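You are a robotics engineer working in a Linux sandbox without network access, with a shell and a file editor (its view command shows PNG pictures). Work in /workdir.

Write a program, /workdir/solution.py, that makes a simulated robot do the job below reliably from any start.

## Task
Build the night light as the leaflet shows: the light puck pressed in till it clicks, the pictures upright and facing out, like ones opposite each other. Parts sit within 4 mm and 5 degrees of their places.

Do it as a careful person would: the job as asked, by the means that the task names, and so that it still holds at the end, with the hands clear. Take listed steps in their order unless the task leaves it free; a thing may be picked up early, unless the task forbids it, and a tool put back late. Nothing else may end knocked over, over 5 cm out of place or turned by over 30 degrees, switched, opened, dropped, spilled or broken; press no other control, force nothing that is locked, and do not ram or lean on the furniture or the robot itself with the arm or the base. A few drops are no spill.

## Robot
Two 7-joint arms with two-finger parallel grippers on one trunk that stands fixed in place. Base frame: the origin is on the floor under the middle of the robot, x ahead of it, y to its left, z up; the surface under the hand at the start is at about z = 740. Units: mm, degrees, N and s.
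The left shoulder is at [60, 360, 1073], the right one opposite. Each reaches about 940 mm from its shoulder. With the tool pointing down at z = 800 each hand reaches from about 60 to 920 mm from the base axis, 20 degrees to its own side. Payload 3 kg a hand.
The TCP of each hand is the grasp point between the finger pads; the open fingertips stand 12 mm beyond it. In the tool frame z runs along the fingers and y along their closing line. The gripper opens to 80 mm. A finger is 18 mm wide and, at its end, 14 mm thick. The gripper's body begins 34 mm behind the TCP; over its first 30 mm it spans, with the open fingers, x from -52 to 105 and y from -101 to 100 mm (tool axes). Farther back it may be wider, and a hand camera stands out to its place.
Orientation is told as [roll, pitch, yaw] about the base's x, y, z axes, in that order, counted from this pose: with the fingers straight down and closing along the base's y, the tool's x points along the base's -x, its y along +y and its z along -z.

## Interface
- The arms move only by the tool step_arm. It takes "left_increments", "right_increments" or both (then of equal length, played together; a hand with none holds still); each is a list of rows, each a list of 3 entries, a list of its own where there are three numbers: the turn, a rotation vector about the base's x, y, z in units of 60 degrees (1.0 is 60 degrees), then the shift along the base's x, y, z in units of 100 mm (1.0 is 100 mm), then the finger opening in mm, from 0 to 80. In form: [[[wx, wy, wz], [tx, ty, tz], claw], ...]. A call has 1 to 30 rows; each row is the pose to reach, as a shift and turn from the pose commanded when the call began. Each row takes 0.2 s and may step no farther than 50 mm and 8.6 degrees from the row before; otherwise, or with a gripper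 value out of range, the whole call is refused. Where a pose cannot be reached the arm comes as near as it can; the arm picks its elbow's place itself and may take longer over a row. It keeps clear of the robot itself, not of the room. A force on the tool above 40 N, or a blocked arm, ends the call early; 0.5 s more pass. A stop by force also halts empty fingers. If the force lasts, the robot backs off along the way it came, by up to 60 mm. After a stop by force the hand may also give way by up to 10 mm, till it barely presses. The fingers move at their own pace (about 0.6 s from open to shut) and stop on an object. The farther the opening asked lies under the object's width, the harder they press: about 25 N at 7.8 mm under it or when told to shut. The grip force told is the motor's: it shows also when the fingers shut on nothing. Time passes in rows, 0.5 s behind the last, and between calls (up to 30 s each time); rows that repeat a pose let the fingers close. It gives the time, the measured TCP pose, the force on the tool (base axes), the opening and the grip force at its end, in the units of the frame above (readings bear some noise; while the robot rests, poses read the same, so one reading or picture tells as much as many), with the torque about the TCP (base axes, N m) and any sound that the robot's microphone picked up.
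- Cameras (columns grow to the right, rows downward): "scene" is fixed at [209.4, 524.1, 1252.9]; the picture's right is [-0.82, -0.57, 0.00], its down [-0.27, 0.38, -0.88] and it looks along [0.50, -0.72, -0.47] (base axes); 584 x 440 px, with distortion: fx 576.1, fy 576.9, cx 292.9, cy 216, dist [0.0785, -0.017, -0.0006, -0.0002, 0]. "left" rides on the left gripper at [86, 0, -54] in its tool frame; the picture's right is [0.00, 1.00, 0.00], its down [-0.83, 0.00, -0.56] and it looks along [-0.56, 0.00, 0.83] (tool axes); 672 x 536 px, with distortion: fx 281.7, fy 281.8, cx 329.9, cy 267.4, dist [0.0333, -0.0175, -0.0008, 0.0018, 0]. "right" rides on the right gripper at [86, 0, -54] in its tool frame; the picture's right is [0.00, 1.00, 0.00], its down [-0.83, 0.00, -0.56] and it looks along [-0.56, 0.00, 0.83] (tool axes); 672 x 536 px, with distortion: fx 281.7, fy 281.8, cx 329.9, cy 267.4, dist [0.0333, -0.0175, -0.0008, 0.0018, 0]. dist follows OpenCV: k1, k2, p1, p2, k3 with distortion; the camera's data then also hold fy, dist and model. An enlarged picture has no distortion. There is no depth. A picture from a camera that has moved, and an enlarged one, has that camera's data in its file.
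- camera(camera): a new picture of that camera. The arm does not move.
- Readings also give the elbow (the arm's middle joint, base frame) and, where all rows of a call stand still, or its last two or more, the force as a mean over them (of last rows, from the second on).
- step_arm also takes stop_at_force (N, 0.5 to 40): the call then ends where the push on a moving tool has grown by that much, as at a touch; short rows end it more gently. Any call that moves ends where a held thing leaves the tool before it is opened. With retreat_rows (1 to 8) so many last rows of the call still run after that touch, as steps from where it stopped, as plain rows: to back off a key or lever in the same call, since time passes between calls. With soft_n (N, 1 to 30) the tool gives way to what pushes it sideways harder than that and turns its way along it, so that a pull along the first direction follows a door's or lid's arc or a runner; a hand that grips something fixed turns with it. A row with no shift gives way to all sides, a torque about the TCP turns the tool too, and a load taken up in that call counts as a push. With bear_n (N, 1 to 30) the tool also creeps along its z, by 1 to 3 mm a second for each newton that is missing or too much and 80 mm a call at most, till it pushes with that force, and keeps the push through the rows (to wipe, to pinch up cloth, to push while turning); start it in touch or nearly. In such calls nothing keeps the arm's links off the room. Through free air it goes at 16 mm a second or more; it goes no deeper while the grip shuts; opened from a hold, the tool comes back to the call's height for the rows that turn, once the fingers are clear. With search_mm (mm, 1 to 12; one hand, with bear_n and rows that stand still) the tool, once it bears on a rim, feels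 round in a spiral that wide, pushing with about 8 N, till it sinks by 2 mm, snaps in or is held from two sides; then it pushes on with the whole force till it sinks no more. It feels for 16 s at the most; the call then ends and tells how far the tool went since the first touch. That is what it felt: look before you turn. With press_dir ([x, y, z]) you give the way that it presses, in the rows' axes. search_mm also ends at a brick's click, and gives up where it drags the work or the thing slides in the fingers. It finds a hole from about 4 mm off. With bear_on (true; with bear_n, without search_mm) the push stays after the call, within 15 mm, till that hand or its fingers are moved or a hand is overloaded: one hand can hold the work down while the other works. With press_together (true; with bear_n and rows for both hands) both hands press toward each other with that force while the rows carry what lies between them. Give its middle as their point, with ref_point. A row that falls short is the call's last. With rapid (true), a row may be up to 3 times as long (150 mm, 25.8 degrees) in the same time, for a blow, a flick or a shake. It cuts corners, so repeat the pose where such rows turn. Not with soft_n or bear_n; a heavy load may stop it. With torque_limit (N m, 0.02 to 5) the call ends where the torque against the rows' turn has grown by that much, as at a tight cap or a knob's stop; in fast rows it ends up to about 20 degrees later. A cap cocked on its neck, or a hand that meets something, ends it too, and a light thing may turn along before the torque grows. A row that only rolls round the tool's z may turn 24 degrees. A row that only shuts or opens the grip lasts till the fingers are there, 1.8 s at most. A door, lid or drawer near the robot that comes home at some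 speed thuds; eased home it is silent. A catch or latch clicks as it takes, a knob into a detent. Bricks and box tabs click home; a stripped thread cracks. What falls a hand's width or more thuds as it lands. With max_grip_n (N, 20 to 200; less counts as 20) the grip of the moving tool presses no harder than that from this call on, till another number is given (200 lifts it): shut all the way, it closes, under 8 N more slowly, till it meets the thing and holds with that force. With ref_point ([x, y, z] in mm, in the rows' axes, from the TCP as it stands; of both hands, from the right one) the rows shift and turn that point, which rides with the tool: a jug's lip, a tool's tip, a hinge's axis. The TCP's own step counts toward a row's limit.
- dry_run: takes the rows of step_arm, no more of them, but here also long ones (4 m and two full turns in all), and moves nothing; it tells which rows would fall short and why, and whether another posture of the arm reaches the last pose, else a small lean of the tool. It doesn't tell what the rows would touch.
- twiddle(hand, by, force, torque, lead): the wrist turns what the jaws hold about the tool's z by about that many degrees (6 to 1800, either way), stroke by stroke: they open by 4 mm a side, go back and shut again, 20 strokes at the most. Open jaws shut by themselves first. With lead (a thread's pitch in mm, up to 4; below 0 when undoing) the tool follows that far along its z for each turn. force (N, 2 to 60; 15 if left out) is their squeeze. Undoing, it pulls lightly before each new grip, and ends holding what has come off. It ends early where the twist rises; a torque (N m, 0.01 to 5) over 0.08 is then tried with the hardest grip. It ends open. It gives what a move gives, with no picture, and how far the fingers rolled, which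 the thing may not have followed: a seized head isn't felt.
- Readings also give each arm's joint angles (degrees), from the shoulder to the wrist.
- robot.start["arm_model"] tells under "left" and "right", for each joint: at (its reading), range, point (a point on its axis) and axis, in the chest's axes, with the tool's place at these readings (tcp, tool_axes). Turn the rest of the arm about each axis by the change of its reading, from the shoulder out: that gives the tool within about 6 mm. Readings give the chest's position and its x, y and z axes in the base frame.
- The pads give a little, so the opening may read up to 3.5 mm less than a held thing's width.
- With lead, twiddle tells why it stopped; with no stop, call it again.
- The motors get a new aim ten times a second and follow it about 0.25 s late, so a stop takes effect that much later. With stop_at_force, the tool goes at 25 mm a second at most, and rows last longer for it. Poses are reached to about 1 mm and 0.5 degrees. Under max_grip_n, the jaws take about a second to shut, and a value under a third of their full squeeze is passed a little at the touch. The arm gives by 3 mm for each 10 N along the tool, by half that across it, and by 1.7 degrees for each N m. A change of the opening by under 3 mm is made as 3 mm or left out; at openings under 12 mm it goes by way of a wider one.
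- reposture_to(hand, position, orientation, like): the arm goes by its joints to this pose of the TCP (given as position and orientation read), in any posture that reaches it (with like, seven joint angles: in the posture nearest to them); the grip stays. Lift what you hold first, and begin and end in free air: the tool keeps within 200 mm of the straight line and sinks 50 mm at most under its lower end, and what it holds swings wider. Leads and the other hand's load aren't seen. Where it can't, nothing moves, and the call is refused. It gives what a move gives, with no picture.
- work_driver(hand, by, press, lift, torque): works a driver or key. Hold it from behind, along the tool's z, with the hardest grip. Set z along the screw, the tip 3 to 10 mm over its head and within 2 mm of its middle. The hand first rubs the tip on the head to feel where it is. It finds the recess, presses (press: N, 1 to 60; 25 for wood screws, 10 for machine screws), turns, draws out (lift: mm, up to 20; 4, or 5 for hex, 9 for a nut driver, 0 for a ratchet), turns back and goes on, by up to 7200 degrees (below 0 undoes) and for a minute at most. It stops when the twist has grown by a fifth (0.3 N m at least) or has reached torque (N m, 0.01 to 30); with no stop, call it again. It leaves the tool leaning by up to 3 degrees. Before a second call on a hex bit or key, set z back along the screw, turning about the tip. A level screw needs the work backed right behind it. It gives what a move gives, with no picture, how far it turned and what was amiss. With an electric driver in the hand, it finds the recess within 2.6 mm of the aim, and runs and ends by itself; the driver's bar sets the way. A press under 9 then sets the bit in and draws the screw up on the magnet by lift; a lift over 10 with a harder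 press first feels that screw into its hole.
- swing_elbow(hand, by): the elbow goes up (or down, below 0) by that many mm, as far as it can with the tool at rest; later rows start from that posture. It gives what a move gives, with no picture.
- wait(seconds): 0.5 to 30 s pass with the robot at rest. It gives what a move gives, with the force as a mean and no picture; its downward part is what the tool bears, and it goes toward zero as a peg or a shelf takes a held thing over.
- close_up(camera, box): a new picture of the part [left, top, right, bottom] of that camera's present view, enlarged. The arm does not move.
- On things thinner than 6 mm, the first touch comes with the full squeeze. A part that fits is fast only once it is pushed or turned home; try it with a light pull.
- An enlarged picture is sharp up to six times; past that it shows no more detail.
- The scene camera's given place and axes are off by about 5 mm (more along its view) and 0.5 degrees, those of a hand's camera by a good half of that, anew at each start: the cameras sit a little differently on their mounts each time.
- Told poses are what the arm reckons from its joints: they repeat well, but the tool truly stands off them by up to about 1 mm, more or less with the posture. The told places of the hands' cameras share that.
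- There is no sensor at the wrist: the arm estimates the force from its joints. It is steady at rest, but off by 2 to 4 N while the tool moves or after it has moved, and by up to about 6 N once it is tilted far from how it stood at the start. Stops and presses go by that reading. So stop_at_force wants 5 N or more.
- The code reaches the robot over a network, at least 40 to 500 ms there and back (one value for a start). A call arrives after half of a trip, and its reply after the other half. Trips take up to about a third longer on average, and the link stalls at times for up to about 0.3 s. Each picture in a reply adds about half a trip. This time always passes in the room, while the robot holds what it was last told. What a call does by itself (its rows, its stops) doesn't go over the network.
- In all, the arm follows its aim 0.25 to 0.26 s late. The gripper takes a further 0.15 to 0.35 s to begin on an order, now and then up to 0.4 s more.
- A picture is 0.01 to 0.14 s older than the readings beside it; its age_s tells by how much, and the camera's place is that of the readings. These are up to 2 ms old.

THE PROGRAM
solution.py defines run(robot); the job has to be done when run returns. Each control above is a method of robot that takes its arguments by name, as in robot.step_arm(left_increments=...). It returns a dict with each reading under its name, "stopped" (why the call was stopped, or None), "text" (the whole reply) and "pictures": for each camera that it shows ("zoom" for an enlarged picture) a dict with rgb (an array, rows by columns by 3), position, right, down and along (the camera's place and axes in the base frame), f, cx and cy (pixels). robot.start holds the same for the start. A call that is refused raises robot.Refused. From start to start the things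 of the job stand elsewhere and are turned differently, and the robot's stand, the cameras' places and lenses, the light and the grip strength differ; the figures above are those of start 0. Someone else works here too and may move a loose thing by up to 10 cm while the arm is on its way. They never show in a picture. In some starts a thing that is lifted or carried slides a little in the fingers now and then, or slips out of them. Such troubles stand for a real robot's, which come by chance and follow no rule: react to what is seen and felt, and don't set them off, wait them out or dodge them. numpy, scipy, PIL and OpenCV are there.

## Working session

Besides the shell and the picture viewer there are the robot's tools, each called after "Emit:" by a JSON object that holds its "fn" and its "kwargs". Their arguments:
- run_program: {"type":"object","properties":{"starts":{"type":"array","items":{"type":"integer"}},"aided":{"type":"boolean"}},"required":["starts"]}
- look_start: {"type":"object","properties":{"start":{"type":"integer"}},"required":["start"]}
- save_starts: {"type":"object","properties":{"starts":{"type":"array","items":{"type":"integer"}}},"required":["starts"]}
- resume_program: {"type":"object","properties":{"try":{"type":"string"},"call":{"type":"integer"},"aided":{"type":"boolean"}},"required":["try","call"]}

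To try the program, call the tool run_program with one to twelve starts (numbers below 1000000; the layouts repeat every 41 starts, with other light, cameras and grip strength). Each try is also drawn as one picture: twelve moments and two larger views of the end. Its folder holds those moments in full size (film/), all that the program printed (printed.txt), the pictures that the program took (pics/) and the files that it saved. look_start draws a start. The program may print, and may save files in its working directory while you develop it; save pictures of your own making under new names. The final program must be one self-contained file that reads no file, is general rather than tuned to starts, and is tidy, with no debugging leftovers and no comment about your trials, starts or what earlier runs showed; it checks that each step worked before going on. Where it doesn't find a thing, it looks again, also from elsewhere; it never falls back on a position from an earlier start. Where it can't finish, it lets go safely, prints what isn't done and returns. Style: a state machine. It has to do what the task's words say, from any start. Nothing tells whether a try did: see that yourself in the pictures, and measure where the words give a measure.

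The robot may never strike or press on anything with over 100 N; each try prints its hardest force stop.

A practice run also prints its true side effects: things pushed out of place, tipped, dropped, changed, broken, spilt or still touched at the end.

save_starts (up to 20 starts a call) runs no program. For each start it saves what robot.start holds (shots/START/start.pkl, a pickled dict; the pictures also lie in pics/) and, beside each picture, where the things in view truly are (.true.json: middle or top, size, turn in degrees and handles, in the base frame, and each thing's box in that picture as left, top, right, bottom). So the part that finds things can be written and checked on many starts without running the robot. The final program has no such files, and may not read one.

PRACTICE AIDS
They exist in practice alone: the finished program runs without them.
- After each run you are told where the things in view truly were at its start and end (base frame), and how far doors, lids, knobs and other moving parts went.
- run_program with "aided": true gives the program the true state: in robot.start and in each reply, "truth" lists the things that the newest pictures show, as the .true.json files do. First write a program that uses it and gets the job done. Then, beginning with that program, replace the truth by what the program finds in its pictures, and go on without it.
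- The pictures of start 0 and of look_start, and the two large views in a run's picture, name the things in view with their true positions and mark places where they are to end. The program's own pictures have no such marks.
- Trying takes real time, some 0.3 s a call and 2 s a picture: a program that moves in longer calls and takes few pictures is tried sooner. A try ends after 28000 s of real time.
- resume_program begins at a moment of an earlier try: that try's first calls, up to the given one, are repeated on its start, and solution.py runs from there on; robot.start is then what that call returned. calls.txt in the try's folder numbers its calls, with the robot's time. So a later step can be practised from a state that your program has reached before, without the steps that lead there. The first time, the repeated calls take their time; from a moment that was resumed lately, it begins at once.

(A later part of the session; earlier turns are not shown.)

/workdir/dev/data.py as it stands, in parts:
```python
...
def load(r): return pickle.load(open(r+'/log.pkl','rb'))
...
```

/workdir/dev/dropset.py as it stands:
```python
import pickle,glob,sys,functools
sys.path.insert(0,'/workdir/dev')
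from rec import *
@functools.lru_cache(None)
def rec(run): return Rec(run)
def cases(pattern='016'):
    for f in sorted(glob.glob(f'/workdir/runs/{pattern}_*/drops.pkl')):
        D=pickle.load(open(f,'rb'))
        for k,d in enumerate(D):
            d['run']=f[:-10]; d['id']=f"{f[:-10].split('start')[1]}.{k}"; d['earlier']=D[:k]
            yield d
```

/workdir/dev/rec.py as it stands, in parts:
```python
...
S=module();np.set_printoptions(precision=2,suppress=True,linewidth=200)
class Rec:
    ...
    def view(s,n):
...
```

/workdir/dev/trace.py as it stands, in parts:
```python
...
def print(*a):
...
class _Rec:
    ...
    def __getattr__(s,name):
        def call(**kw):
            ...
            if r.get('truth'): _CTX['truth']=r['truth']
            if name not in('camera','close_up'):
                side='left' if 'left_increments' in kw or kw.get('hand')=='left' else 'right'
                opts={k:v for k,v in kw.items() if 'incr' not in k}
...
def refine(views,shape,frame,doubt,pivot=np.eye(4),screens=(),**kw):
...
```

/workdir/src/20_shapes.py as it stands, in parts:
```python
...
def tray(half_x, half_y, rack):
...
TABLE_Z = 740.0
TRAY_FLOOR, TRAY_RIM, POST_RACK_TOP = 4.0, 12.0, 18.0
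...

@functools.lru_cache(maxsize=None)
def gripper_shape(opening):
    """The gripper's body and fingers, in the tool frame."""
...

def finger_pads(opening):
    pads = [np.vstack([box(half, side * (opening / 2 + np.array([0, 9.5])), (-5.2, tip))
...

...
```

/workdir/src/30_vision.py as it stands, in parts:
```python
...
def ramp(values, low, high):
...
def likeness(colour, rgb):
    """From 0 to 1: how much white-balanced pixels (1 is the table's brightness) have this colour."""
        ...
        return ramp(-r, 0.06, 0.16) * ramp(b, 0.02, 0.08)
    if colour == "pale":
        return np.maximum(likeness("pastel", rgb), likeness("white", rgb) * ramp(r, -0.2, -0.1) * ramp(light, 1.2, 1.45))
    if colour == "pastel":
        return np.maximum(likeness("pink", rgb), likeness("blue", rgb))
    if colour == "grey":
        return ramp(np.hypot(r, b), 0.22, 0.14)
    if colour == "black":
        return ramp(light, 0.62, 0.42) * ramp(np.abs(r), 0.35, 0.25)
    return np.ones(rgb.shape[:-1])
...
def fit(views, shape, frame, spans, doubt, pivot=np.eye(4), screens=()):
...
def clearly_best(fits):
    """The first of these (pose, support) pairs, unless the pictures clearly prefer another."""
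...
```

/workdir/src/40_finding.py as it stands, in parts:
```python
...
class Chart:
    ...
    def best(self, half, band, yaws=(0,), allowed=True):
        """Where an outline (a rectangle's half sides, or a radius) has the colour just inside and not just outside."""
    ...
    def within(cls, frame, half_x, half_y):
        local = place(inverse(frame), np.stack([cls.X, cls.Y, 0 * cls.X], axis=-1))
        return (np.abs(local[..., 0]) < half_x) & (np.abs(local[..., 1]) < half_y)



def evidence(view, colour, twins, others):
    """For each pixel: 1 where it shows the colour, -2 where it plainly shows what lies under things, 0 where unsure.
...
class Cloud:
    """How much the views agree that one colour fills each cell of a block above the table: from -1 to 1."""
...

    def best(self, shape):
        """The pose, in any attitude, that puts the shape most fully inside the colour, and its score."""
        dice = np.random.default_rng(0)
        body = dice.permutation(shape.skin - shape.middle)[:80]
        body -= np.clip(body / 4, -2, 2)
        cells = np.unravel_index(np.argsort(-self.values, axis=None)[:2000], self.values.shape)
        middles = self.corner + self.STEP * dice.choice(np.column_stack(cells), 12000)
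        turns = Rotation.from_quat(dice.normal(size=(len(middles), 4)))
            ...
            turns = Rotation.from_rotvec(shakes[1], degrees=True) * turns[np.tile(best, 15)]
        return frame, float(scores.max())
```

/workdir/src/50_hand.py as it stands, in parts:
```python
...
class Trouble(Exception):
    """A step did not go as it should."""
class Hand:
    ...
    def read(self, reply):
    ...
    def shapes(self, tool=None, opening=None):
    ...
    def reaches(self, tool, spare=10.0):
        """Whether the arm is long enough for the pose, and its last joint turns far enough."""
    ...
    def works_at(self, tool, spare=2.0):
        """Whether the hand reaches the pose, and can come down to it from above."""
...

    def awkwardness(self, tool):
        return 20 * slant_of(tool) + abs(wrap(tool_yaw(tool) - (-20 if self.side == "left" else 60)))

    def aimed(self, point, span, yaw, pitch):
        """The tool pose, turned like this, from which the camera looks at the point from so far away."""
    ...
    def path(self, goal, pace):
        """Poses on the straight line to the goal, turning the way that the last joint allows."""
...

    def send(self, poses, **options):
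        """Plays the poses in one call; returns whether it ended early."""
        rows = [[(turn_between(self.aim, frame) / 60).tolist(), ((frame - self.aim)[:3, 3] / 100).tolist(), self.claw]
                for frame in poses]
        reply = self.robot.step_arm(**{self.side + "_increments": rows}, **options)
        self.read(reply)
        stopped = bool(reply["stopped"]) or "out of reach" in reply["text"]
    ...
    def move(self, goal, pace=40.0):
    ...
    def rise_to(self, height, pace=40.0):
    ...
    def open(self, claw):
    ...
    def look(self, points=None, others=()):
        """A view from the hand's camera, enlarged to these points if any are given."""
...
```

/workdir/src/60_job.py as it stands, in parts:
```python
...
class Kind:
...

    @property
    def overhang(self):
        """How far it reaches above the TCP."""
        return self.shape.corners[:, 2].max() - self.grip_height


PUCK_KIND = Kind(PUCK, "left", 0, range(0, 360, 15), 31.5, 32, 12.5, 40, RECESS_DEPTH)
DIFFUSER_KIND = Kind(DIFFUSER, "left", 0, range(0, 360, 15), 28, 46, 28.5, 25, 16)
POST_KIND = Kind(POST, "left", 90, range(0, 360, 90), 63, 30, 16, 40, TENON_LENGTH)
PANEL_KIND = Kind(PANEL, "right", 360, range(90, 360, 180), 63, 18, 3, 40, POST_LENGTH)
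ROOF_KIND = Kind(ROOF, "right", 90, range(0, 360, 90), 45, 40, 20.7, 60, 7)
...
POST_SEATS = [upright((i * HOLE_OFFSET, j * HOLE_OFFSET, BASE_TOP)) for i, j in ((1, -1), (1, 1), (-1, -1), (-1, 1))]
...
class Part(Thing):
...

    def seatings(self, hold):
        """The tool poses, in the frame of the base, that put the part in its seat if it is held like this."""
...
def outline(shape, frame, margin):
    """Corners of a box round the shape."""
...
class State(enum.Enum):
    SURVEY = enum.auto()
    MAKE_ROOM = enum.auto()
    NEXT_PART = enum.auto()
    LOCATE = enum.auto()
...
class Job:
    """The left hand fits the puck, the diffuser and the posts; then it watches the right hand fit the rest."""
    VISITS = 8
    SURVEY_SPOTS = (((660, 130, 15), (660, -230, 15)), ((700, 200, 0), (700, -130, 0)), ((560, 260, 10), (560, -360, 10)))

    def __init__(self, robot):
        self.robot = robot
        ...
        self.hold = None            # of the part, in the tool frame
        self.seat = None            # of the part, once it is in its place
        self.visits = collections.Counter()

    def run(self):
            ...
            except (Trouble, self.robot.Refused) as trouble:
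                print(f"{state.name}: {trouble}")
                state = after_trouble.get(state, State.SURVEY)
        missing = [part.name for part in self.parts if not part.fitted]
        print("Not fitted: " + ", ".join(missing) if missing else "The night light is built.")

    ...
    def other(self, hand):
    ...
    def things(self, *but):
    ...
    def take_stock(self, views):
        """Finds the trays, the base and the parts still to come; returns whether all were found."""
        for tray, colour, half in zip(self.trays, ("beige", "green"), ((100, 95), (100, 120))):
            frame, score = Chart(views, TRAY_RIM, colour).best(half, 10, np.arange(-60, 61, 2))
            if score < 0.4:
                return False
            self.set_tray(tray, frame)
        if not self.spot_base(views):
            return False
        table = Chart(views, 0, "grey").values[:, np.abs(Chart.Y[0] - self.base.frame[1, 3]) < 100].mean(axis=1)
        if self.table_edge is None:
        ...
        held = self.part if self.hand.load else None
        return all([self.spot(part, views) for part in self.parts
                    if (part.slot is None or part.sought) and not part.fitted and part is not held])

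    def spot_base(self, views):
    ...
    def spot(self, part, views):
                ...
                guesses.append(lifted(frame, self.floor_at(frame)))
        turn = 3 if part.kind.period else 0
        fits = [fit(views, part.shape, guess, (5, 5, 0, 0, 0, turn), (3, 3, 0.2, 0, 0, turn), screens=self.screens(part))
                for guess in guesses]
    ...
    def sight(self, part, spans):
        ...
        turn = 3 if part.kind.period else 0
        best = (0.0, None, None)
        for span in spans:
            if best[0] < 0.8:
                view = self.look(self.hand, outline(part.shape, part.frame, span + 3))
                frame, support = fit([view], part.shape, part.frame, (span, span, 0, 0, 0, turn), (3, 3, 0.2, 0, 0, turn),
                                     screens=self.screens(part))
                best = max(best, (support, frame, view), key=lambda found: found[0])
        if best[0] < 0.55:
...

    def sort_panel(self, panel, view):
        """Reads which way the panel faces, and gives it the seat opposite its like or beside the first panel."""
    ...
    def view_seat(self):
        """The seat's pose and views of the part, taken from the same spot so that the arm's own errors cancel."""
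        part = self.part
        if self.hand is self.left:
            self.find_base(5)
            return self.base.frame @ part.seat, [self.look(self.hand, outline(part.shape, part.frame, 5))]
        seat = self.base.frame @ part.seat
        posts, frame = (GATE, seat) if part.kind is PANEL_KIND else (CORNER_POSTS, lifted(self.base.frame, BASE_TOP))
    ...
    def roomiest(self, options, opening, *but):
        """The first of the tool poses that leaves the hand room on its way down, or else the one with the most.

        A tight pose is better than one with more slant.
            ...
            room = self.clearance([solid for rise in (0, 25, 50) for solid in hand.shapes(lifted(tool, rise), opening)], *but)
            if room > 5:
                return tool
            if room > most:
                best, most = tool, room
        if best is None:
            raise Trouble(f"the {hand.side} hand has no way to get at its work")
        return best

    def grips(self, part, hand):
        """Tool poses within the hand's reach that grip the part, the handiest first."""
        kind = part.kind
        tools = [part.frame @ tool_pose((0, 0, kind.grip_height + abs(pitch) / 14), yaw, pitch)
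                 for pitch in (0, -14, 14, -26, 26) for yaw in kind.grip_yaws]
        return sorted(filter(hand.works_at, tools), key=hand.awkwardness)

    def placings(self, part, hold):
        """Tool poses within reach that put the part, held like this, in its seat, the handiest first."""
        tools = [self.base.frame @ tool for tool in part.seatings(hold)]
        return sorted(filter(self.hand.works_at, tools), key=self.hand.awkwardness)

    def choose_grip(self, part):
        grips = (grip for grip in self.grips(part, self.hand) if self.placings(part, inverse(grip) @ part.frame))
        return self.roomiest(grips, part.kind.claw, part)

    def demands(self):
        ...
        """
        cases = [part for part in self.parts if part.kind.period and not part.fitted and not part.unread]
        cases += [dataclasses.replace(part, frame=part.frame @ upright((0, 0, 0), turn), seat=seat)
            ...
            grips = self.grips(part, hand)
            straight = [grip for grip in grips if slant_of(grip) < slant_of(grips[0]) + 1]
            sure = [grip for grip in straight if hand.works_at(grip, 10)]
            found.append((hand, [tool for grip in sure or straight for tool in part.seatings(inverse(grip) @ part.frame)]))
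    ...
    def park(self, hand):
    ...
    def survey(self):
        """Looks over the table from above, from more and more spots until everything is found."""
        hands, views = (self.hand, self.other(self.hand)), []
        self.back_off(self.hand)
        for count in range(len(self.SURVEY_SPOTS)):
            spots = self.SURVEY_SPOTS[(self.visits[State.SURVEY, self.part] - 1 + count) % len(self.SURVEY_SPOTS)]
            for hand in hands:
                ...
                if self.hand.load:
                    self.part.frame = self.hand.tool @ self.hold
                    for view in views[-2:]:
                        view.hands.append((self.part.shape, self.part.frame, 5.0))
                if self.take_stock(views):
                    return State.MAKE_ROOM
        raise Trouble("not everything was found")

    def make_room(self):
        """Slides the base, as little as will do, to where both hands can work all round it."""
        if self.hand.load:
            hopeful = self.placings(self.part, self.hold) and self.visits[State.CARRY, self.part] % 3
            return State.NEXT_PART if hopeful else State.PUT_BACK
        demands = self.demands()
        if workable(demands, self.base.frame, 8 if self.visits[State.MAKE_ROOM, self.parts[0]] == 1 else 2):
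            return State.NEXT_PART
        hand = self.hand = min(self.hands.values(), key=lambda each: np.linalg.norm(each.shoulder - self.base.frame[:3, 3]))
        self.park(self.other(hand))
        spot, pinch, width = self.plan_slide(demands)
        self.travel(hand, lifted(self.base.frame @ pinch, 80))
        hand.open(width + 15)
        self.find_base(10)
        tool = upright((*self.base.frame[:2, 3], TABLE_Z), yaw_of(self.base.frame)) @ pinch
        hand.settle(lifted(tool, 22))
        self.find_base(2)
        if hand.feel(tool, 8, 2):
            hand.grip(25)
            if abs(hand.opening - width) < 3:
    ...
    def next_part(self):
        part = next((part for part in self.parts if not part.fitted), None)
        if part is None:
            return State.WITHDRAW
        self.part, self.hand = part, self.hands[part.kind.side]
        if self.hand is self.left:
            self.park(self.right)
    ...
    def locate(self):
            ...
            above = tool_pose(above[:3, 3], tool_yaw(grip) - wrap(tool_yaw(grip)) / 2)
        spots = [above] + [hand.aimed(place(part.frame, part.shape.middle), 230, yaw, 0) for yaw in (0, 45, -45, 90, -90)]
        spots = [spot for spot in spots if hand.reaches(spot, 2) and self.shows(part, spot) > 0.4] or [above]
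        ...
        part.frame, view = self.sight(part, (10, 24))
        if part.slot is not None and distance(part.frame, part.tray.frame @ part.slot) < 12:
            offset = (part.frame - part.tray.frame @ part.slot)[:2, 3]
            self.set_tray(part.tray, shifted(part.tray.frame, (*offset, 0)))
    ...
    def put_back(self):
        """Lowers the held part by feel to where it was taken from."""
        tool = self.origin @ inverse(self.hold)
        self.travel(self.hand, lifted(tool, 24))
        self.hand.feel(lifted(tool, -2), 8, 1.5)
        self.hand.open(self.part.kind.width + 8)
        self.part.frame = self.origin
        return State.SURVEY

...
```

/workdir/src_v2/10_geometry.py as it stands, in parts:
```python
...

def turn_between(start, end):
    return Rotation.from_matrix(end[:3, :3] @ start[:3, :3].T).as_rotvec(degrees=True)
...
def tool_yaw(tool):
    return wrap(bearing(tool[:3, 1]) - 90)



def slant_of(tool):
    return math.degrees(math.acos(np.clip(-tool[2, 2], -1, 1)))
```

```bash
cd /workdir && cp -r src src_v3 && python3 - <<'E'
p='src/40_finding.py';s=open(p).read()
s=s.replace('''    def best(self, shape):
        """The pose, in any attitude, that puts the shape most fully inside the colour, and its score."""
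''','''    def best(self, shape, radius):
        """The pose, in any attitude and this near the block's middle, that puts the shape most fully inside the colour."""
''')
s=s.replace('''        cells = np.unravel_index(np.argsort(-self.values, axis=None)[:2000], self.values.shape)
''','''        near = np.hypot(*(self.STEP * np.indices(self.values.shape)[:2] - self.HALF)) < radius
        cells = np.unravel_index(np.argsort(-self.values * near, axis=None)[:2000], self.values.shape)
''')
s=s.replace("        return frame, float(scores.max())","        return frame, float(scores.max())")
open(p,'w').write(s)
E
cat > dev/find_test.py <<'E'
import sys,time;sys.path.insert(0,'/workdir/dev')
from dropset import *
COL={'puck':'pale','diffuser':'yellow','post':'black','panel':'pale','roof':'brown'}
def scene(d,est):
    R=rec(d['run']);job=R.job
    job.base.frame=d['base']
    for t,f in zip(job.trays,d['trays']): t.frame=f
    for p,f in zip(job.parts,d['frames']): p.frame=f
    for e in d['earlier']: job.parts[e['index']].frame=est.get((d['run'],e['index']))
    part=job.parts[d['index']]
    parts=[p for p in job.things(part) if isinstance(p,S.Part) or p is job.base and part.name=='roof']
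    twins=[(t.shape,t.frame,3) for t in parts if t.shape.colour==part.shape.colour]
    return R,job,part,twins,[(t.shape,t.frame,3) for t in parts]
if __name__=='__main__':
  est={};ims=[]
  for d in cases('019'):
    if not d['true'] or not d['close'] or d['id'][:3] not in sys.argv[1:] or d['name']=='roof': continue
    R,job,part,twins,others=scene(d,est); col=COL[part.name]; T=np.array(d['true']['centre']); screens=job.screens(part)
    t0=time.process_time()
    wide=[R.view(n) for n in d['wide']]
    cl=S.Cloud(wide,d['where'][:3,3],col,twins,others); piv=S.pose(part.shape.middle); out=[]
    E=lambda f:f"{np.linalg.norm(S.place(f,part.shape.middle)-T):3.0f} t{np.degrees(np.arccos(f[2,2])):3.0f}"
    for r in (30,100,210):
        f1,s1=cl.best(part.shape,r)
        f3,s3=S.refine(wide,part.shape,f1,(5,5,5,8,8,8 if part.kind.period else 0),piv,screens,(3,2,1.4,1,1))
        if np.linalg.norm(S.place(f3,part.shape.middle)-T)<15: est[d['run'],d['index']]=f3
        out.append(f"{E(f3)} c{s1:5.2f} e{s3:.2f}")
    print(d['id'].ljust(6),part.name[:5].ljust(5),'t',str(d['true']['tilt']).ljust(3),'|',' | '.join(out),f'| {time.process_time()-t0:.0f}s',flush=True)
  pickle.dump(est,open(f'/tmp/est{sys.argv[1]}.pkl','wb'))
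E
(python3 dev/find_test.py 164 168 171 > /tmp/a.txt 2>&1 & python3 dev/find_test.py 175 178 182 > /tmp/b.txt 2>&1; wait); cat /tmp/a.txt /tmp/b.txt; python3 - <<'E'
import pickle
st,log=pickle.load(open('/workdir/runs/021_start213/log.pkl','rb'))
for s in('left','right'): print(st['arm_model'][s]['range'])
E
```

```text
164.0  puck  t 0   |   7 t 51 c 0.37 e0.59 |  10 t138 c 0.37 e0.63 | 191 t 58 c 0.81 e0.24 | 25s
164.1  diffu t 86  | 242 t162 c-0.00 e0.65 | 155 t  2 c 0.03 e0.63 |   1 t 86 c 0.14 e0.86 | 24s
164.2  post  t 0   |   1 t  0 c 0.42 e0.93 |   1 t  0 c 0.42 e0.93 | 225 t 91 c 0.41 e0.40 | 22s
164.3  post  t 20  |   2 t 20 c 0.18 e0.87 |   3 t 21 c 0.18 e0.87 | 214 t 87 c 0.42 e0.51 | 23s
164.4  post  t 0   |   3 t  1 c 0.32 e0.85 |   3 t  1 c 0.32 e0.85 | 170 t 96 c 0.51 e0.53 | 29s
164.5  panel t 90  |  21 t 91 c 0.61 e0.22 |  31 t 27 c 0.31 e0.19 |  26 t137 c 0.66 e0.31 | 30s
164.6  panel t 0   |  15 t179 c 0.22 e0.59 |  20 t178 c 0.22 e0.62 | 209 t105 c 0.35 e0.39 | 29s
164.7  panel t 0   |  50 t177 c 0.19 e0.60 |  50 t177 c 0.26 e0.63 | 232 t136 c 0.47 e0.49 | 29s
164.8  panel t 90  |  36 t 91 c 0.98 e0.17 |  36 t 93 c 0.98 e0.17 |  38 t 31 c 0.98 e0.15 | 27s
168.0  puck  t 0   |   9 t144 c-0.01 e0.51 | 121 t 81 c-0.05 e0.46 | 224 t 35 c 0.69 e0.32 | 31s
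168.1  diffu t 0   |   2 t  1 c 0.92 e0.89 |   2 t  1 c 0.92 e0.88 |   4 t  6 c 0.92 e0.72 | 27s
168.2  post  t 90  |  64 t  0 c 0.00 e0.97 |  14 t 90 c 0.66 e0.88 |  14 t 90 c 0.65 e0.87 | 20s
168.3  post  t 0   |   2 t  0 c 0.41 e0.95 |   2 t  0 c 0.41 e0.95 | 205 t 91 c 0.49 e0.54 | 22s
168.4  post  t 22  |   9 t 17 c 0.28 e0.67 |   9 t 17 c 0.27 e0.67 | 180 t104 c 0.56 e0.46 | 22s
168.5  panel t 2   |   0 t  2 c 0.11 e0.86 |   1 t  2 c 0.12 e0.85 | 236 t100 c 0.34 e0.30 | 28s
171.0  post  t 0   |   1 t  1 c 0.58 e0.94 |   1 t  1 c 0.58 e0.94 | 220 t 90 c 0.60 e0.37 | 21s
171.1  panel t 2   |   5 t  2 c 0.13 e0.65 |   5 t  2 c 0.13 e0.65 | 152 t167 c 0.13 e0.43 | 28s
171.2  panel t 90  | 936 t136 c 0.00 e0.19 | 895 t 89 c-0.08 e0.33 | 921 t 66 c 0.17 e0.22 | 26s
171.4  panel t 15  |   1 t 15 c 0.46 e0.99 |   1 t 15 c 0.46 e0.99 | 203 t 79 c 0.81 e0.30 | 20s
175.0  post  t 90  |   6 t 90 c 0.57 e0.75 |   5 t 87 c 0.57 e0.58 |   4 t 89 c 0.57 e0.72 | 24s
175.1  panel t 80  |   1 t 79 c 0.90 e0.99 |   1 t 79 c 0.90 e0.99 |   1 t 79 c 0.90 e0.99 | 23s
175.2  panel t 90  |  18 t172 c 0.64 e0.18 |   2 t 90 c 0.71 e0.99 |   2 t 90 c 0.71 e0.99 | 22s
175.3  panel t 88  |  15 t 40 c 0.72 e0.37 |  10 t133 c 0.75 e0.36 |  10 t133 c 0.75 e0.36 | 22s
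175.4  panel t 2   |   2 t  2 c 0.28 e0.97 |  36 t 56 c 0.30 e0.26 | 206 t 40 c 0.80 e0.34 | 22s
178.0  diffu t 0   |   1 t  2 c 0.92 e0.90 |   1 t  2 c 0.92 e0.90 |   1 t  2 c 0.92 e0.90 | 32s
178.1  post  t 90  | 259 t 62 c 0.03 e0.30 |   9 t 86 c 0.88 e0.62 |   3 t 90 c 0.97 e0.90 | 23s
178.2  post  t 90  |   4 t 90 c 0.83 e0.75 |   4 t 90 c 0.83 e0.75 |   4 t 90 c 0.83 e0.75 | 23s
178.3  post  t 1   |   6 t176 c 0.62 e0.69 |   4 t175 c 0.62 e0.70 |   3 t178 c 0.61 e0.80 | 29s
178.4  panel t 99  |   3 t 99 c 0.93 e0.89 |   3 t 99 c 0.94 e0.89 |   3 t 99 c 0.94 e0.89 | 28s
178.5  panel t 15  |   2 t 15 c 0.44 e0.91 |   2 t 15 c 0.44 e0.90 | 214 t 74 c 0.48 e0.43 | 29s
178.6  panel t 0   |   1 t  0 c 0.12 e0.97 | 108 t 87 c 0.12 e0.38 | 216 t100 c 0.91 e0.56 | 26s
178.7  panel t 16  |   1 t 16 c 0.39 e0.96 |   1 t 16 c 0.39 e0.96 | 196 t111 c 0.90 e0.27 | 18s
182.0  diffu t 86  | 244 t174 c-0.02 e0.59 | 190 t 29 c 0.04 e0.61 |   1 t 88 c 0.94 e0.99 | 23s
182.1  post  t 96  |   1 t 97 c 0.60 e0.71 |   2 t 96 c 0.61 e0.85 |   2 t 96 c 0.61 e0.85 | 22s
182.2  post  t 84  |   5 t 86 c 0.77 e0.75 |   6 t 83 c 0.77 e0.81 |   6 t 83 c 0.77 e0.81 | 21s
182.3  post  t 90  |   1 t 90 c 0.62 e0.89 |   1 t 90 c 0.62 e0.89 |   1 t 90 c 0.62 e0.89 | 21s
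182.4  post  t 90  |  14 t 67 c 0.37 e0.58 |   1 t 90 c 0.63 e0.90 |   1 t 90 c 0.63 e0.90 | 26s
182.5  panel t 2   |   1 t  2 c 0.16 e0.94 |   1 t  2 c 0.16 e0.94 |   1 t  2 c 0.16 e0.94 | 26s
182.6  panel t 1   |  15 t 98 c 0.14 e0.64 | 110 t 83 c 0.10 e0.86 | 235 t  2 c 0.39 e0.41 | 26s
182.7  panel t 17  |   1 t163 c 0.34 e0.95 |   1 t163 c 0.34 e0.95 | 201 t165 c 0.76 e0.59 | 21s
182.8  panel t 2   | 143 t108 c 0.23 e0.32 | 141 t 59 c 0.32 e0.37 | 176 t167 c 0.91 e0.36 | 21s
[[-164.0, 164.0], [-99.0, 99.0], [-164.0, 164.0], [6.0, 174.0], [-164.0, 164.0], [-33.0, 179.0], [-209.0, 119.0]]
[[-164.0, 164.0], [-99.0, 99.0], [-164.0, 164.0], [6.0, 174.0], [-164.0, 164.0], [-33.0, 179.0], [-209.0, 119.0]]
```

```bash
cd /workdir && python3 - <<'E'
def sub(p,*pairs):
    s=open(p).read()
    for a,b in pairs:
        assert s.count(a)==1,(p,a,s.count(a))
        s=s.replace(a,b)
    open(p,'w').write(s)
sub('src/10_geometry.py',('''    return wrap(bearing(tool[:3, 1]) - 90)



def slant_of(tool):''','''    return wrap(bearing(tool[:3, 1]) - 90)


def slant_of(tool):'''),
('''def turn_between(start, end):''','''def turned(frame, point, turn):
    """The frame turned about this point, which like the turn is given in the robot's axes."""
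    return pose(point, turn) @ shifted(frame, -point)


def turn_between(start, end):'''))
sub('src/30_vision.py',('''    if colour == "pale":
        return np.maximum(likeness("pastel", rgb), likeness("white", rgb) * ramp(r, -0.2, -0.1) * ramp(light, 1.2, 1.45))
''','''    if colour == "glare":
        return likeness("white", rgb) * ramp(r, -0.2, -0.1) * ramp(light, 1.2, 1.45)
'''))
sub('src/40_finding.py',('''< half_y)



def evidence''','''< half_y)


def evidence'''),
('''    if colour == "black":
        like = rough''','''    if colour == "pastel":
        like = np.maximum(like, likeness("glare", rgb))
    if colour == "black":
        like = rough'''),
('''    def best(self, shape, radius):
        """The pose, in any attitude and this near the block's middle, that puts the shape most fully inside the colour."""''',
'''    def best(self, shape, radius):
        """The pose, in any attitude and this near the middle, that puts the shape best inside the colour; its score."""'''))
sub('src/50_hand.py',('''    def send(self, poses, **options):
        """Plays the poses in one call; returns whether it ended early."""
        rows = [[(turn_between(self.aim, frame) / 60).tolist(), ((frame - self.aim)[:3, 3] / 100).tolist(), self.claw]
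                for frame in poses]
        reply = self.robot.step_arm(**{self.side + "_increments": rows}, **options)
''','''    def rows(self, poses):
        rows = [[(turn_between(self.aim, frame) / 60).tolist(), ((frame - self.aim)[:3, 3] / 100).tolist(), self.claw]
                for frame in poses]
        return {self.side + "_increments": rows}

    def gets_to(self, tool):
        """Whether the joints allow a steeply slanted pose, which only the robot can tell."""
        if slant_of(tool) < 30:
            return True
        poses = self.path(lifted(tool, 120), 40)[::-3][::-1] + [tool]
        return "would fall short" not in self.robot.dry_run(**self.rows(poses))["text"]

    def send(self, poses, **options):
        """Plays the poses in one call; returns whether it ended early."""
        reply = self.robot.step_arm(**self.rows(poses), **options)
'''),
('''    def awkwardness(self, tool):
        return 20 * slant_of(tool) + abs(wrap(tool_yaw(tool) - (-20 if self.side == "left" else 60)))
''','''    def awkwardness(self, tool, axis=UP):
        """Grows as the fingers leave this axis and as the hand turns from its easiest heading."""
        return 20 * slant_of(tool, axis) + abs(wrap(tool_yaw(tool) - (-20 if self.side == "left" else 60)))
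'''))
sub('src/10_geometry.py',('''def slant_of(tool):
    return math.degrees(math.acos(np.clip(-tool[2, 2], -1, 1)))''','''def slant_of(tool, axis=UP):
    return math.degrees(math.acos(np.clip(-tool[:3, 2] @ axis, -1, 1)))'''))
sub('src/60_job.py',
('''    def seatings(self, hold):''','''    @property
    def lying(self):
        return self.frame is not None and self.frame[2, 2] < 0.8

    @property
    def middle(self):
        return place(self.frame, self.shape.middle)

    def seatings(self, hold):'''),
('''    SURVEY = enum.auto()
''','''    SURVEY = enum.auto()
    SEEK = enum.auto()
'''),
('''        self.seat = None            # of the part, once it is in its place
''','''        self.seat = None            # of the part, once it is in its place
        self.last_touch = None      # where the part was last in the hand or under it
'''),
('''                print(f"{state.name}: {trouble}")
''','''                print(f"{state.name}: {trouble}")
                if state not in (State.SURVEY, State.SEEK):
                    self.last_touch = self.hand.tool[:3, 3]
'''),
('''        """Finds the trays, the base and the parts still to come; returns whether all were found."""''',
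 '''        """Finds the trays, the base and the parts still to come; returns what is missing."""'''),
('''            if score < 0.4:
                return False
''','''            if score < 0.4:
                return [tray]
'''),
('''        if not self.spot_base(views):
            return False
''','''        if not self.spot_base(views):
            return [self.base]
'''),
('''        return all([self.spot(part, views) for part in self.parts
                    if (part.slot is None or part.sought) and not part.fitted and part is not held])
''','''        loose = [part for part in self.parts if (part.slot is None or part.sought) and not part.fitted]
        return [part for part in loose if part is not held and not part.lying and not self.spot(part, views)]
'''),
('''        best = (0.0, None, None)
        for span in spans:''','''        level, best = inverse(part.frame) @ upright(part.frame[:3, 3]), (0.0, None, None)
        for span in spans:'''),
('''                frame, support = fit([view], part.shape, part.frame, (span, span, 0, 0, 0, turn), (3, 3, 0.2, 0, 0, turn),
                                     screens=self.screens(part))
''','''                frame, support = fit([view], part.shape, part.frame, (span, span, 0, 0, 0, turn), (3, 3, 0.2, 0, 0, turn),
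                                     level, self.screens(part))
'''),
('''        turn = 3 if part.kind.period else 0
        level,''','''        turn = 3 if part.kind.period or part.lying else 0
        level,'''),
('''    def sort_panel(self, panel, view):''','''    def look_round(self, point, span, points=None):
        """Views of a spot on the table from several sides."""
        hand, views = self.hand, []
        spots = [hand.aimed(np.array([*point[:2], TABLE_Z + 30]), span, yaw * hand.sign, pitch) for yaw, pitch in self.SIDES]
        for spot in sorted([spot for spot in spots if hand.reaches(spot, 2)][:4], key=hand.unwrapped_yaw):
            self.travel(hand, spot)
            views.append(self.look(hand, points))
        if not views:
            raise Trouble(f"the {hand.side} hand cannot look there")
        return views

    def guess_attitude(self, part, views):
        """The likeliest pose of a part that may lie anyhow round where it was last touched."""
        others = self.screens(part, *self.trays, *([] if part.kind is ROOF_KIND else [self.base]))
        twins = [screen for screen in others if screen[0].colour == part.shape.colour]
        cloud = Cloud(views, self.last_touch, part.shape.colour, twins, others)
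        guesses = [frame for frame, score in (cloud.best(part.shape, radius) for radius in (30, 100, 210)) if score > 0.08]
        return clearly_best([refine(views, part.shape, frame, (5, 5, 5, 8, 8, 8), pose(part.shape.middle),
                                    self.screens(part), (3, 2, 1.4, 1, 1)) for frame in [part.frame] + guesses])[0]

    def sort_panel(self, panel, view):'''),
('''((560, 260, 10), (560, -360, 10)))
''','''((560, 260, 10), (560, -360, 10)))
    SIDES = ((70, 0), (-20, 30), (-110, 0), (-20, 0), (25, -5), (-65, -5), (-20, -15))
'''),
('''        """The first of the tool poses that leaves the hand room on its way down, or else the one with the most.
''','''        """The first of the tool poses that leaves the hand room on its way down, else the one with the most, else None.
'''),
('''            if room > 5:
                return tool
            if room > most:
                best, most = tool, room
        if best is None:
            raise Trouble(f"the {hand.side} hand has no way to get at its work")
        return best
''','''            if room > most and hand.gets_to(tool):
                best, most = tool, room
            if most > 5:
                break
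        return best
'''),
('''    def grips(self, part, hand):
        """Tool poses within the hand's reach that grip the part, the handiest first."""
        kind = part.kind
        tools = [part.frame @ tool_pose((0, 0, kind.grip_height + abs(pitch) / 14), yaw, pitch)
                 for pitch in (0, -14, 14, -26, 26) for yaw in kind.grip_yaws]
        return sorted(filter(hand.works_at, tools), key=hand.awkwardness)

    def placings(self, part, hold):
        """Tool poses within reach that put the part, held like this, in its seat, the handiest first."""
        tools = [self.base.frame @ tool for tool in part.seatings(hold)]
        return sorted(filter(self.hand.works_at, tools), key=self.hand.awkwardness)

    def choose_grip(self, part):
        grips = (grip for grip in self.grips(part, self.hand) if self.placings(part, inverse(grip) @ part.frame))
        return self.roomiest(grips, part.kind.claw, part)
''','''    def grips(self, part, hand, pitches=(0, -14, 14, -26, 26), drops=(0,)):
        """Tool poses within the hand's reach that grip the part, so far below its usual spot; the handiest first."""
        kind, tools = part.kind, []
        for pitch, drop, yaw in itertools.product(pitches, drops, kind.grip_yaws):
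            tool = part.frame @ tool_pose((0, 0, kind.grip_height + min(abs(pitch), 26) / 14 - drop), yaw, pitch)
            sunk = TABLE_Z + self.floor_at(tool) + 1.5 - place(tool, finger_pads(kind.claw).corners)[:, 2].min()
            if slant_of(tool) < 50 and abs(tool[2, 1]) < 0.2:
                tools.append(lifted(tool, max(sunk, 0)))
        return sorted(filter(hand.works_at, tools), key=lambda tool: hand.awkwardness(tool, part.frame[:3, 2]))

    def placing(self, part, hold):
        """The handiest tool pose that puts the part, held like this, in its seat; None if there is none."""
        tools = filter(self.hand.works_at, [self.base.frame @ tool for tool in part.seatings(hold)])
        return self.roomiest(sorted(tools, key=self.hand.awkwardness), part.kind.claw, part, self.part)

    def fitting_grip(self, part):
        """The handiest grip with which the part can be fitted; None if there is none."""
        grips = self.grips(part, self.hand, (-14, -26, -45, -55)) if part.lying else self.grips(part, self.hand)
        useful = (grip for grip in grips if self.placing(part, inverse(grip) @ part.frame) is not None)
        return self.roomiest(useful, part.kind.claw, part, self.part)

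    def choose_grip(self, part):
        """A grip for fitting the part or, if it lies badly, for moving it."""
        grip = self.fitting_grip(part)
        if grip is None and part.lying:
            grips = self.grips(part, self.hand, (90, -90, 70, -70, 110, -110, 135, -135), (0, part.kind.grip_height / 3))
            grip = self.roomiest(sorted(grips, key=self.hand.awkwardness), part.kind.claw, part)
        if grip is None:
            raise Trouble(f"the {self.hand.side} hand has no way to get at the {part.name}")
        return grip

    def resting_place(self):
        """Where to lay down a part that was found lying, so that it can be taken again with a grip for fitting it."""
        part, axis = dataclasses.replace(self.part, frame=self.origin), self.origin[:3, 2]
        middle = part.middle
        level = turned(self.origin, middle, math.degrees(math.asin(axis[2])) * unit(np.cross(UP, axis)))
        thickness = middle[2] - place(level, part.shape.corners)[:, 2].min()
        for x, y, turn in itertools.product((-28, -50), (0, 35, -35), range(0, 360, 30)):
            spot = place(part.tray.frame, (x, y, TRAY_FLOOR + thickness))
            part.frame = shifted(turned(level, middle, (0, 0, turn)), spot - middle)
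            tool = part.frame @ inverse(self.hold)
            room = self.clearance([(part.shape, part.frame), *self.hand.shapes(tool, part.kind.claw)], self.part)
            if room > 4 and self.hand.works_at(tool) and self.hand.gets_to(tool) and self.fitting_grip(part) is not None:
                return part.frame
        return self.origin
'''),
('''if part.kind.period and not part.fitted and not part.unread]''','''if part.kind.period and not (part.fitted or part.unread or part.lying)]'''),
('''            straight = [grip for grip in grips if slant_of(grip) < slant_of(grips[0]) + 1]
''','''            axis = part.frame[:3, 2]
            straight = [grip for grip in grips if slant_of(grip, axis) < slant_of(grips[0], axis) + 1]
'''),
('''        hands, views = (self.hand, self.other(self.hand)), []
''','''        part, hands, views, missing = self.part, (self.hand, self.other(self.hand)), [], self.trays
'''),
('''            spots = self.SURVEY_SPOTS[(self.visits[State.SURVEY, self.part] - 1 + count)''','''            spots = self.SURVEY_SPOTS[(self.visits[State.SURVEY, part] - 1 + count)'''),
('''                    self.part.frame = self.hand.tool @ self.hold
                    for view in views[-2:]:
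                        view.hands.append((self.part.shape, self.part.frame, 5.0))
                if self.take_stock(views):
                    return State.MAKE_ROOM
        raise Trouble("not everything was found")
''','''                    part.frame = self.hand.tool @ self.hold
                    for view in views[-2:]:
                        view.hands.append((part.shape, part.frame, 5.0))
                missing = self.take_stock(views)
                if not missing:
                    break
        astray = part.sought and not part.fitted and not self.hand.load
        if any(thing is not part or not astray for thing in missing):
            raise Trouble("not found: " + ", ".join(thing.name for thing in missing))
        return State.SEEK if astray and (missing or part.lying or part.slot is not None) else State.MAKE_ROOM

    def seek(self):
        """Looks from several sides for a part that may have fallen over: first widely, then closely."""
        part, before = self.part, self.part.frame
        self.park(self.other(self.hand))
        guess, pivot = self.guess_attitude(part, self.look_round(self.last_touch, 290)), pose(part.shape.middle)
        views = self.look_round(place(guess, part.shape.middle), 260, outline(part.shape, guess, 20))
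        ways = [guess @ pivot @ pose(turn=flip) @ upright((0, 0, 0), spin) @ inverse(pivot)
                for flip in ((0, 0, 0), (180, 0, 0)) for spin in (0, part.kind.period / 2)]
        frame, support = clearly_best([fit(views, part.shape, way, (3, 3, 14, 0, 0, 0), (3, 3, 3, 4, 4, 4), pivot,
                                           self.screens(part)) for way in sorted(ways, key=lambda way: angle(way, before))])
        if support < 0.65:
            raise Trouble(f"the {part.name} was not found")
        part.frame = frame
        return State.MAKE_ROOM
'''),
('''            hopeful = self.placings(self.part, self.hold) and self.visits[State.CARRY, self.part] % 3
            return State.NEXT_PART if hopeful else State.PUT_BACK
''','''            return State.NEXT_PART if self.visits[State.CARRY, self.part] % 3 else State.PUT_BACK
'''),
('''        part = next((part for part in self.parts if not part.fitted), None)
        if part is None:
            return State.WITHDRAW
        self.part, self.hand = part, self.hands[part.kind.side]
''','''        """Chooses the next part by the leaflet; one that has fallen over comes after its like."""
        waiting = [part for part in self.parts if not part.fitted]
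        if not waiting:
            return State.WITHDRAW
        like = [part for part in waiting if part.kind is waiting[0].kind]
        if not self.hand.load:
            self.part = min(like, key=lambda part: part.lying)
        if self.part.kind is POST_KIND:
            self.part.seat = POST_SEATS[-len(like)]
        self.hand = self.hands[self.part.kind.side]
'''),
('''hand.aimed(place(part.frame, part.shape.middle), 230, yaw, 0)''','''hand.aimed(part.middle, 230, yaw, 0)'''),
('''        if part.slot is not None and distance(part.frame, part.tray.frame @ part.slot) < 12:
''','''        if part.slot is not None and distance(part.frame, part.tray.frame @ part.slot) < 12 and part.frame[2, 2] > 0.998:
'''),
('''        part = self.part
        low = [each for each in self.parts if each.fitted and each.kind in (PUCK_KIND, DIFFUSER_KIND)]
        tool = self.roomiest(self.placings(part, self.hold), part.kind.claw, part, self.base, *low)
        self.travel(self.hand, lifted(tool, part.kind.entry + part.kind.overhang + 18))
''','''        kind, tool = self.part.kind, self.placing(self.part, self.hold)
        if tool is None:
            return State.PUT_BACK
        self.travel(self.hand, lifted(tool, kind.entry + kind.overhang + 18))
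'''),
('''        """Lowers the held part by feel to where it was taken from."""
        tool = self.origin @ inverse(self.hold)
''','''        """Lowers the held part by feel to where it was taken from or, if it was lying, to a handier place."""
        if self.origin[2, 2] < 0.8:
            self.origin = self.resting_place()
        tool = self.origin @ inverse(self.hold)
'''),
('''        self.part.frame = self.origin
        return State.SURVEY''','''        self.part.frame, self.last_touch = self.origin, tool[:3, 3]
        return State.SURVEY'''),
)
sub('src/20_shapes.py',('''def finger_pads(opening):''','''@functools.lru_cache(maxsize=None)
def finger_pads(opening):'''))
E
cat > dev/slip.py <<'E'
# ---- development only: lets parts slip, so that their rescue is tried ----
import random as _rnd
_PLAN=dict(puck=0.0,diffuser=1.0,post=0.6,panel=0.0,roof=0.0); _MOST=dict(diffuser=1,post=3,panel=3,puck=1,roof=1); _UNTIL='panel'
exec(open('/workdir/dev/slip_cfg.txt').read()) if False else None
#CFG
_carry0=Job.carry
def _slip_carry(self):
    part,hand=self.part,self.hand
    if not hasattr(self,'rng'): self.rng=_rnd.Random(int(self.base.frame[0,3]*100)); self.count=collections.Counter()
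    rng=self.rng
    if any(p.lying for p in self.parts) or self.origin[2,2]<0.99 or self.count[part.name]>=_MOST[part.name] or self.count[part]>1 or rng.random()>_PLAN[part.name]: return _carry0(self)
    self.count[part.name]+=1; self.count[part]+=1
    start=hand.tool; top=self.cruise_height(hand,start)
    at=shifted(start,(rng.uniform(-6,6),rng.uniform(-6,6),rng.uniform(0.6,1)*(top-start[2,3]))); hand.rise_to(at[2,3]); hand.move(at)
    hand.open(part.kind.width+5); hand.send([hand.tool]*5)
    raise Trouble(f'DROPPED {part.name}')
Job.carry=_slip_carry
_next0=Job.next_part
def _slip_next(self):
    w=[p for p in self.parts if not p.fitted]
    return State.WITHDRAW if w and w[0].name==_UNTIL else _next0(self)
Job.next_part=_slip_next
_seek0=Job.seek
def _slip_seek(self):
    try: return _seek0(self)
    finally:
        p=self.part; c=[x for x in _CTX['truth'] or [] if p.name in x['name'] and 'tilt' in x]; x=min(c,key=lambda x:np.linalg.norm(p.middle-x['centre']),default=None)
        print('SEEK',p.name,p.middle.round(),'tilt',round(math.degrees(math.acos(np.clip(p.frame[2,2],-1,1)))),'true',x and (x['centre'],x['tilt']))
Job.seek=_slip_seek
_grasp0=Job.grasp
def _slip_grasp(self):
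    g=self.grasp_pose
    if self.part.frame[2,2]<0.99: print('GRIP slant',round(slant_of(g)),'pitch',round(slant_of(g,self.part.frame[:3,2])),'yaw',round(tool_yaw(g)))
    return _grasp0(self)
Job.grasp=_slip_grasp
E
sed -i '/slip_cfg/d;/^#CFG/d' dev/slip.py
python3 - <<'E'
p='/workdir/dev/trace.py';s=open(p).read()
s=s.replace("            if name not in('camera','close_up'):\n","            if name=='dry_run': print('    dry',r['text'][:400].replace('\\n',' | '))\n            elif name not in('camera','close_up'):\n")
open(p,'w').write(s)
E
cat dev/plan_test.py | head -60; python3 build.py trace slip && python3 -c "import solution"
```

```text
"""plan_test.py N: planning on the true layouts of the saved starts, jittered."""
import sys,json,pickle,glob,time,types,numpy as np
sys.path.insert(0,'/workdir/dev')
from rec import S
rng=np.random.default_rng(int(sys.argv[2]) if len(sys.argv)>2 else 0)
import functools
@functools.lru_cache(None)
def layout(n):
    th={}
    for f in glob.glob(f'/workdir/shots/{n}/pics/*.true.json'):
        for x in json.load(open(f))['things']: th.setdefault(x['name'],x)
    for d in sorted(glob.glob(f'/workdir/runs/01*_start{n}/log.pkl'))[-1:]:
        for _,_,r in pickle.load(open(d,'rb'))[1][:6]:
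            for x in r.get('truth') or []: th.setdefault(x['name'],x)
    return th
def job_for(n,jit):
    st=pickle.load(open(f'/workdir/shots/{n}/start.pkl','rb')); th=layout(n)
    job=S.Job(types.SimpleNamespace(start=st,Refused=Exception)); job.table_edge=400
    J=lambda: S.upright((*rng.uniform(-jit,jit,2),0),rng.uniform(-jit,jit)/2)
    U=lambda x,z,dy=0: S.upright((*x['centre'][:2],z),x['yaw']+dy)
    tb,tg=U(th['beige lamp tray'],740,90),U(th['green lamp tray'],740,90)
    job.trays[0].frame,job.trays[1].frame=tb@J(),tg@J()
    b=U(th['lamp base'],740)@J()
    job.set_base(S.upright(b[:3,3],S.wrap(S.yaw_of(b),90) if not jit else rng.uniform(-45,45)))
    for p in job.parts:
        old=tb if p.tray is job.trays[0] else tg
        if p.slot is not None: p.frame=p.tray.frame@p.slot
        else:
            x=th.get({'puck':'light puck','diffuser':'yellow diffuser','roof':'lamp roof'}[p.name])
            if x is None: return None
            p.frame=p.tray.frame@S.inverse(old)@U(x,744)
    if min(S.gap_between(S.BASE,job.base.frame,t.shape,t.frame) for t in job.trays)<5: return None
    return job
if __name__=='__main__':
  bad=0;tot=0
  for rep in range(int(sys.argv[1])):
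    for n in range(20):
        job=job_for(n,20 if rep else 0)
        if job is None: continue
        t=time.process_time(); msg=''; tot+=1
        try:
            dem=job.demands()
            if not S.workable(dem,job.base.frame,8):
                job.hand=min(job.hands.values(),key=lambda each: np.linalg.norm(each.shoulder-job.base.frame[:3,3]))
                spot,pinch,w=job.plan_slide(dem); msg=f'slide {(spot-job.base.frame)[:2,3]} {S.angle(spot,job.base.frame):.0f}'; job.set_base(spot)
            dt=time.process_time()-t
            for p in job.parts:
                job.hand=job.hands[p.kind.side]
                if p.kind is S.PANEL_KIND and rng.random()<.5: p.frame=p.frame@S.HALF_TURN
                g=job.choose_grip(p)
                if S.slant_of(g)>1: msg+=f' {p.name}:{S.slant_of(g):.0f}'
                low=[e for e in job.parts if e.fitted and e.kind in (S.PUCK_KIND,S.DIFFUSER_KIND)]
                job.roomiest(job.placings(p,S.inverse(g)@p.frame),p.kind.claw,p,job.base,*low)
                p.fitted=True; job.set_base(job.base.frame)
            if not rep or dt>8 or 'post' in msg or 'panel' in msg or 'roof' in msg: print(n,'ok',msg,f'{dt:.1f}s')
        except S.Trouble as e:
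            bad+=1; print(rep,n,'FAIL',e,'base',job.base.frame[:2,3],round(S.yaw_of(job.base.frame)),[ (t.frame[:2,3].round().tolist(),round(S.yaw_of(t.frame))) for t in job.trays],[p.name for p in job.parts if not p.fitted][:1],f'{time.process_time()-t:.0f}s')
  print(bad,'of',tot)
```

```bash
cd /workdir && python3 - <<'E'
p='dev/plan_test.py';s=open(p).read()
s=s.replace("""                low=[e for e in job.parts if e.fitted and e.kind in (S.PUCK_KIND,S.DIFFUSER_KIND)]
                job.roomiest(job.placings(p,S.inverse(g)@p.frame),p.kind.claw,p,job.base,*low)
""","""                assert job.placing(p,S.inverse(g)@p.frame) is not None
""").replace("job.hand=job.hands[p.kind.side]","job.hand=job.hands[p.kind.side]; job.part=p")
open(p,'w').write(s)
E
python3 dev/plan_test.py 2 | cut -c1-150 | tail -32
```

```text
0 ok slide [-10.  10.] 0 puck:14 diffuser:26 0.2s
1 ok slide [-40.  40.] 0 0.3s
2 ok slide [0. 0.] 30 0.2s
3 ok slide [ 0. 10.] 36 0.4s
4 ok slide [-60.  30.] 24 0.6s
5 ok slide [0. 0.] 24 0.2s
6 ok slide [-10.   0.] 12 0.2s
7 ok slide [-60.  10.] 12 diffuser:14 0.4s
8 ok slide [-80.  30.] 0 diffuser:14 0.4s
9 ok slide [-90.   0.] 0 0.6s
10 ok slide [-190.   20.] 0 1.7s
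11 ok slide [-60.   0.] 0 0.3s
12 ok slide [-80.  40.] 0 diffuser:14 0.5s
13 ok slide [-70.  60.] 24 puck:26 0.8s
14 ok  0.1s
15 ok slide [-50.  10.] 18 0.5s
16 ok  puck:14 0.1s
17 ok  0.1s
18 ok slide [-90.  20.] 0 0.6s
19 ok slide [-90.  50.] 0 0.6s
1 9 FAIL the left hand has no way to get at the post base [683.76 -85.46] 23 [([738.0, 108.0], 9), ([770.0, -346.0], 13)] ['post'] 1s
1 of 39
```

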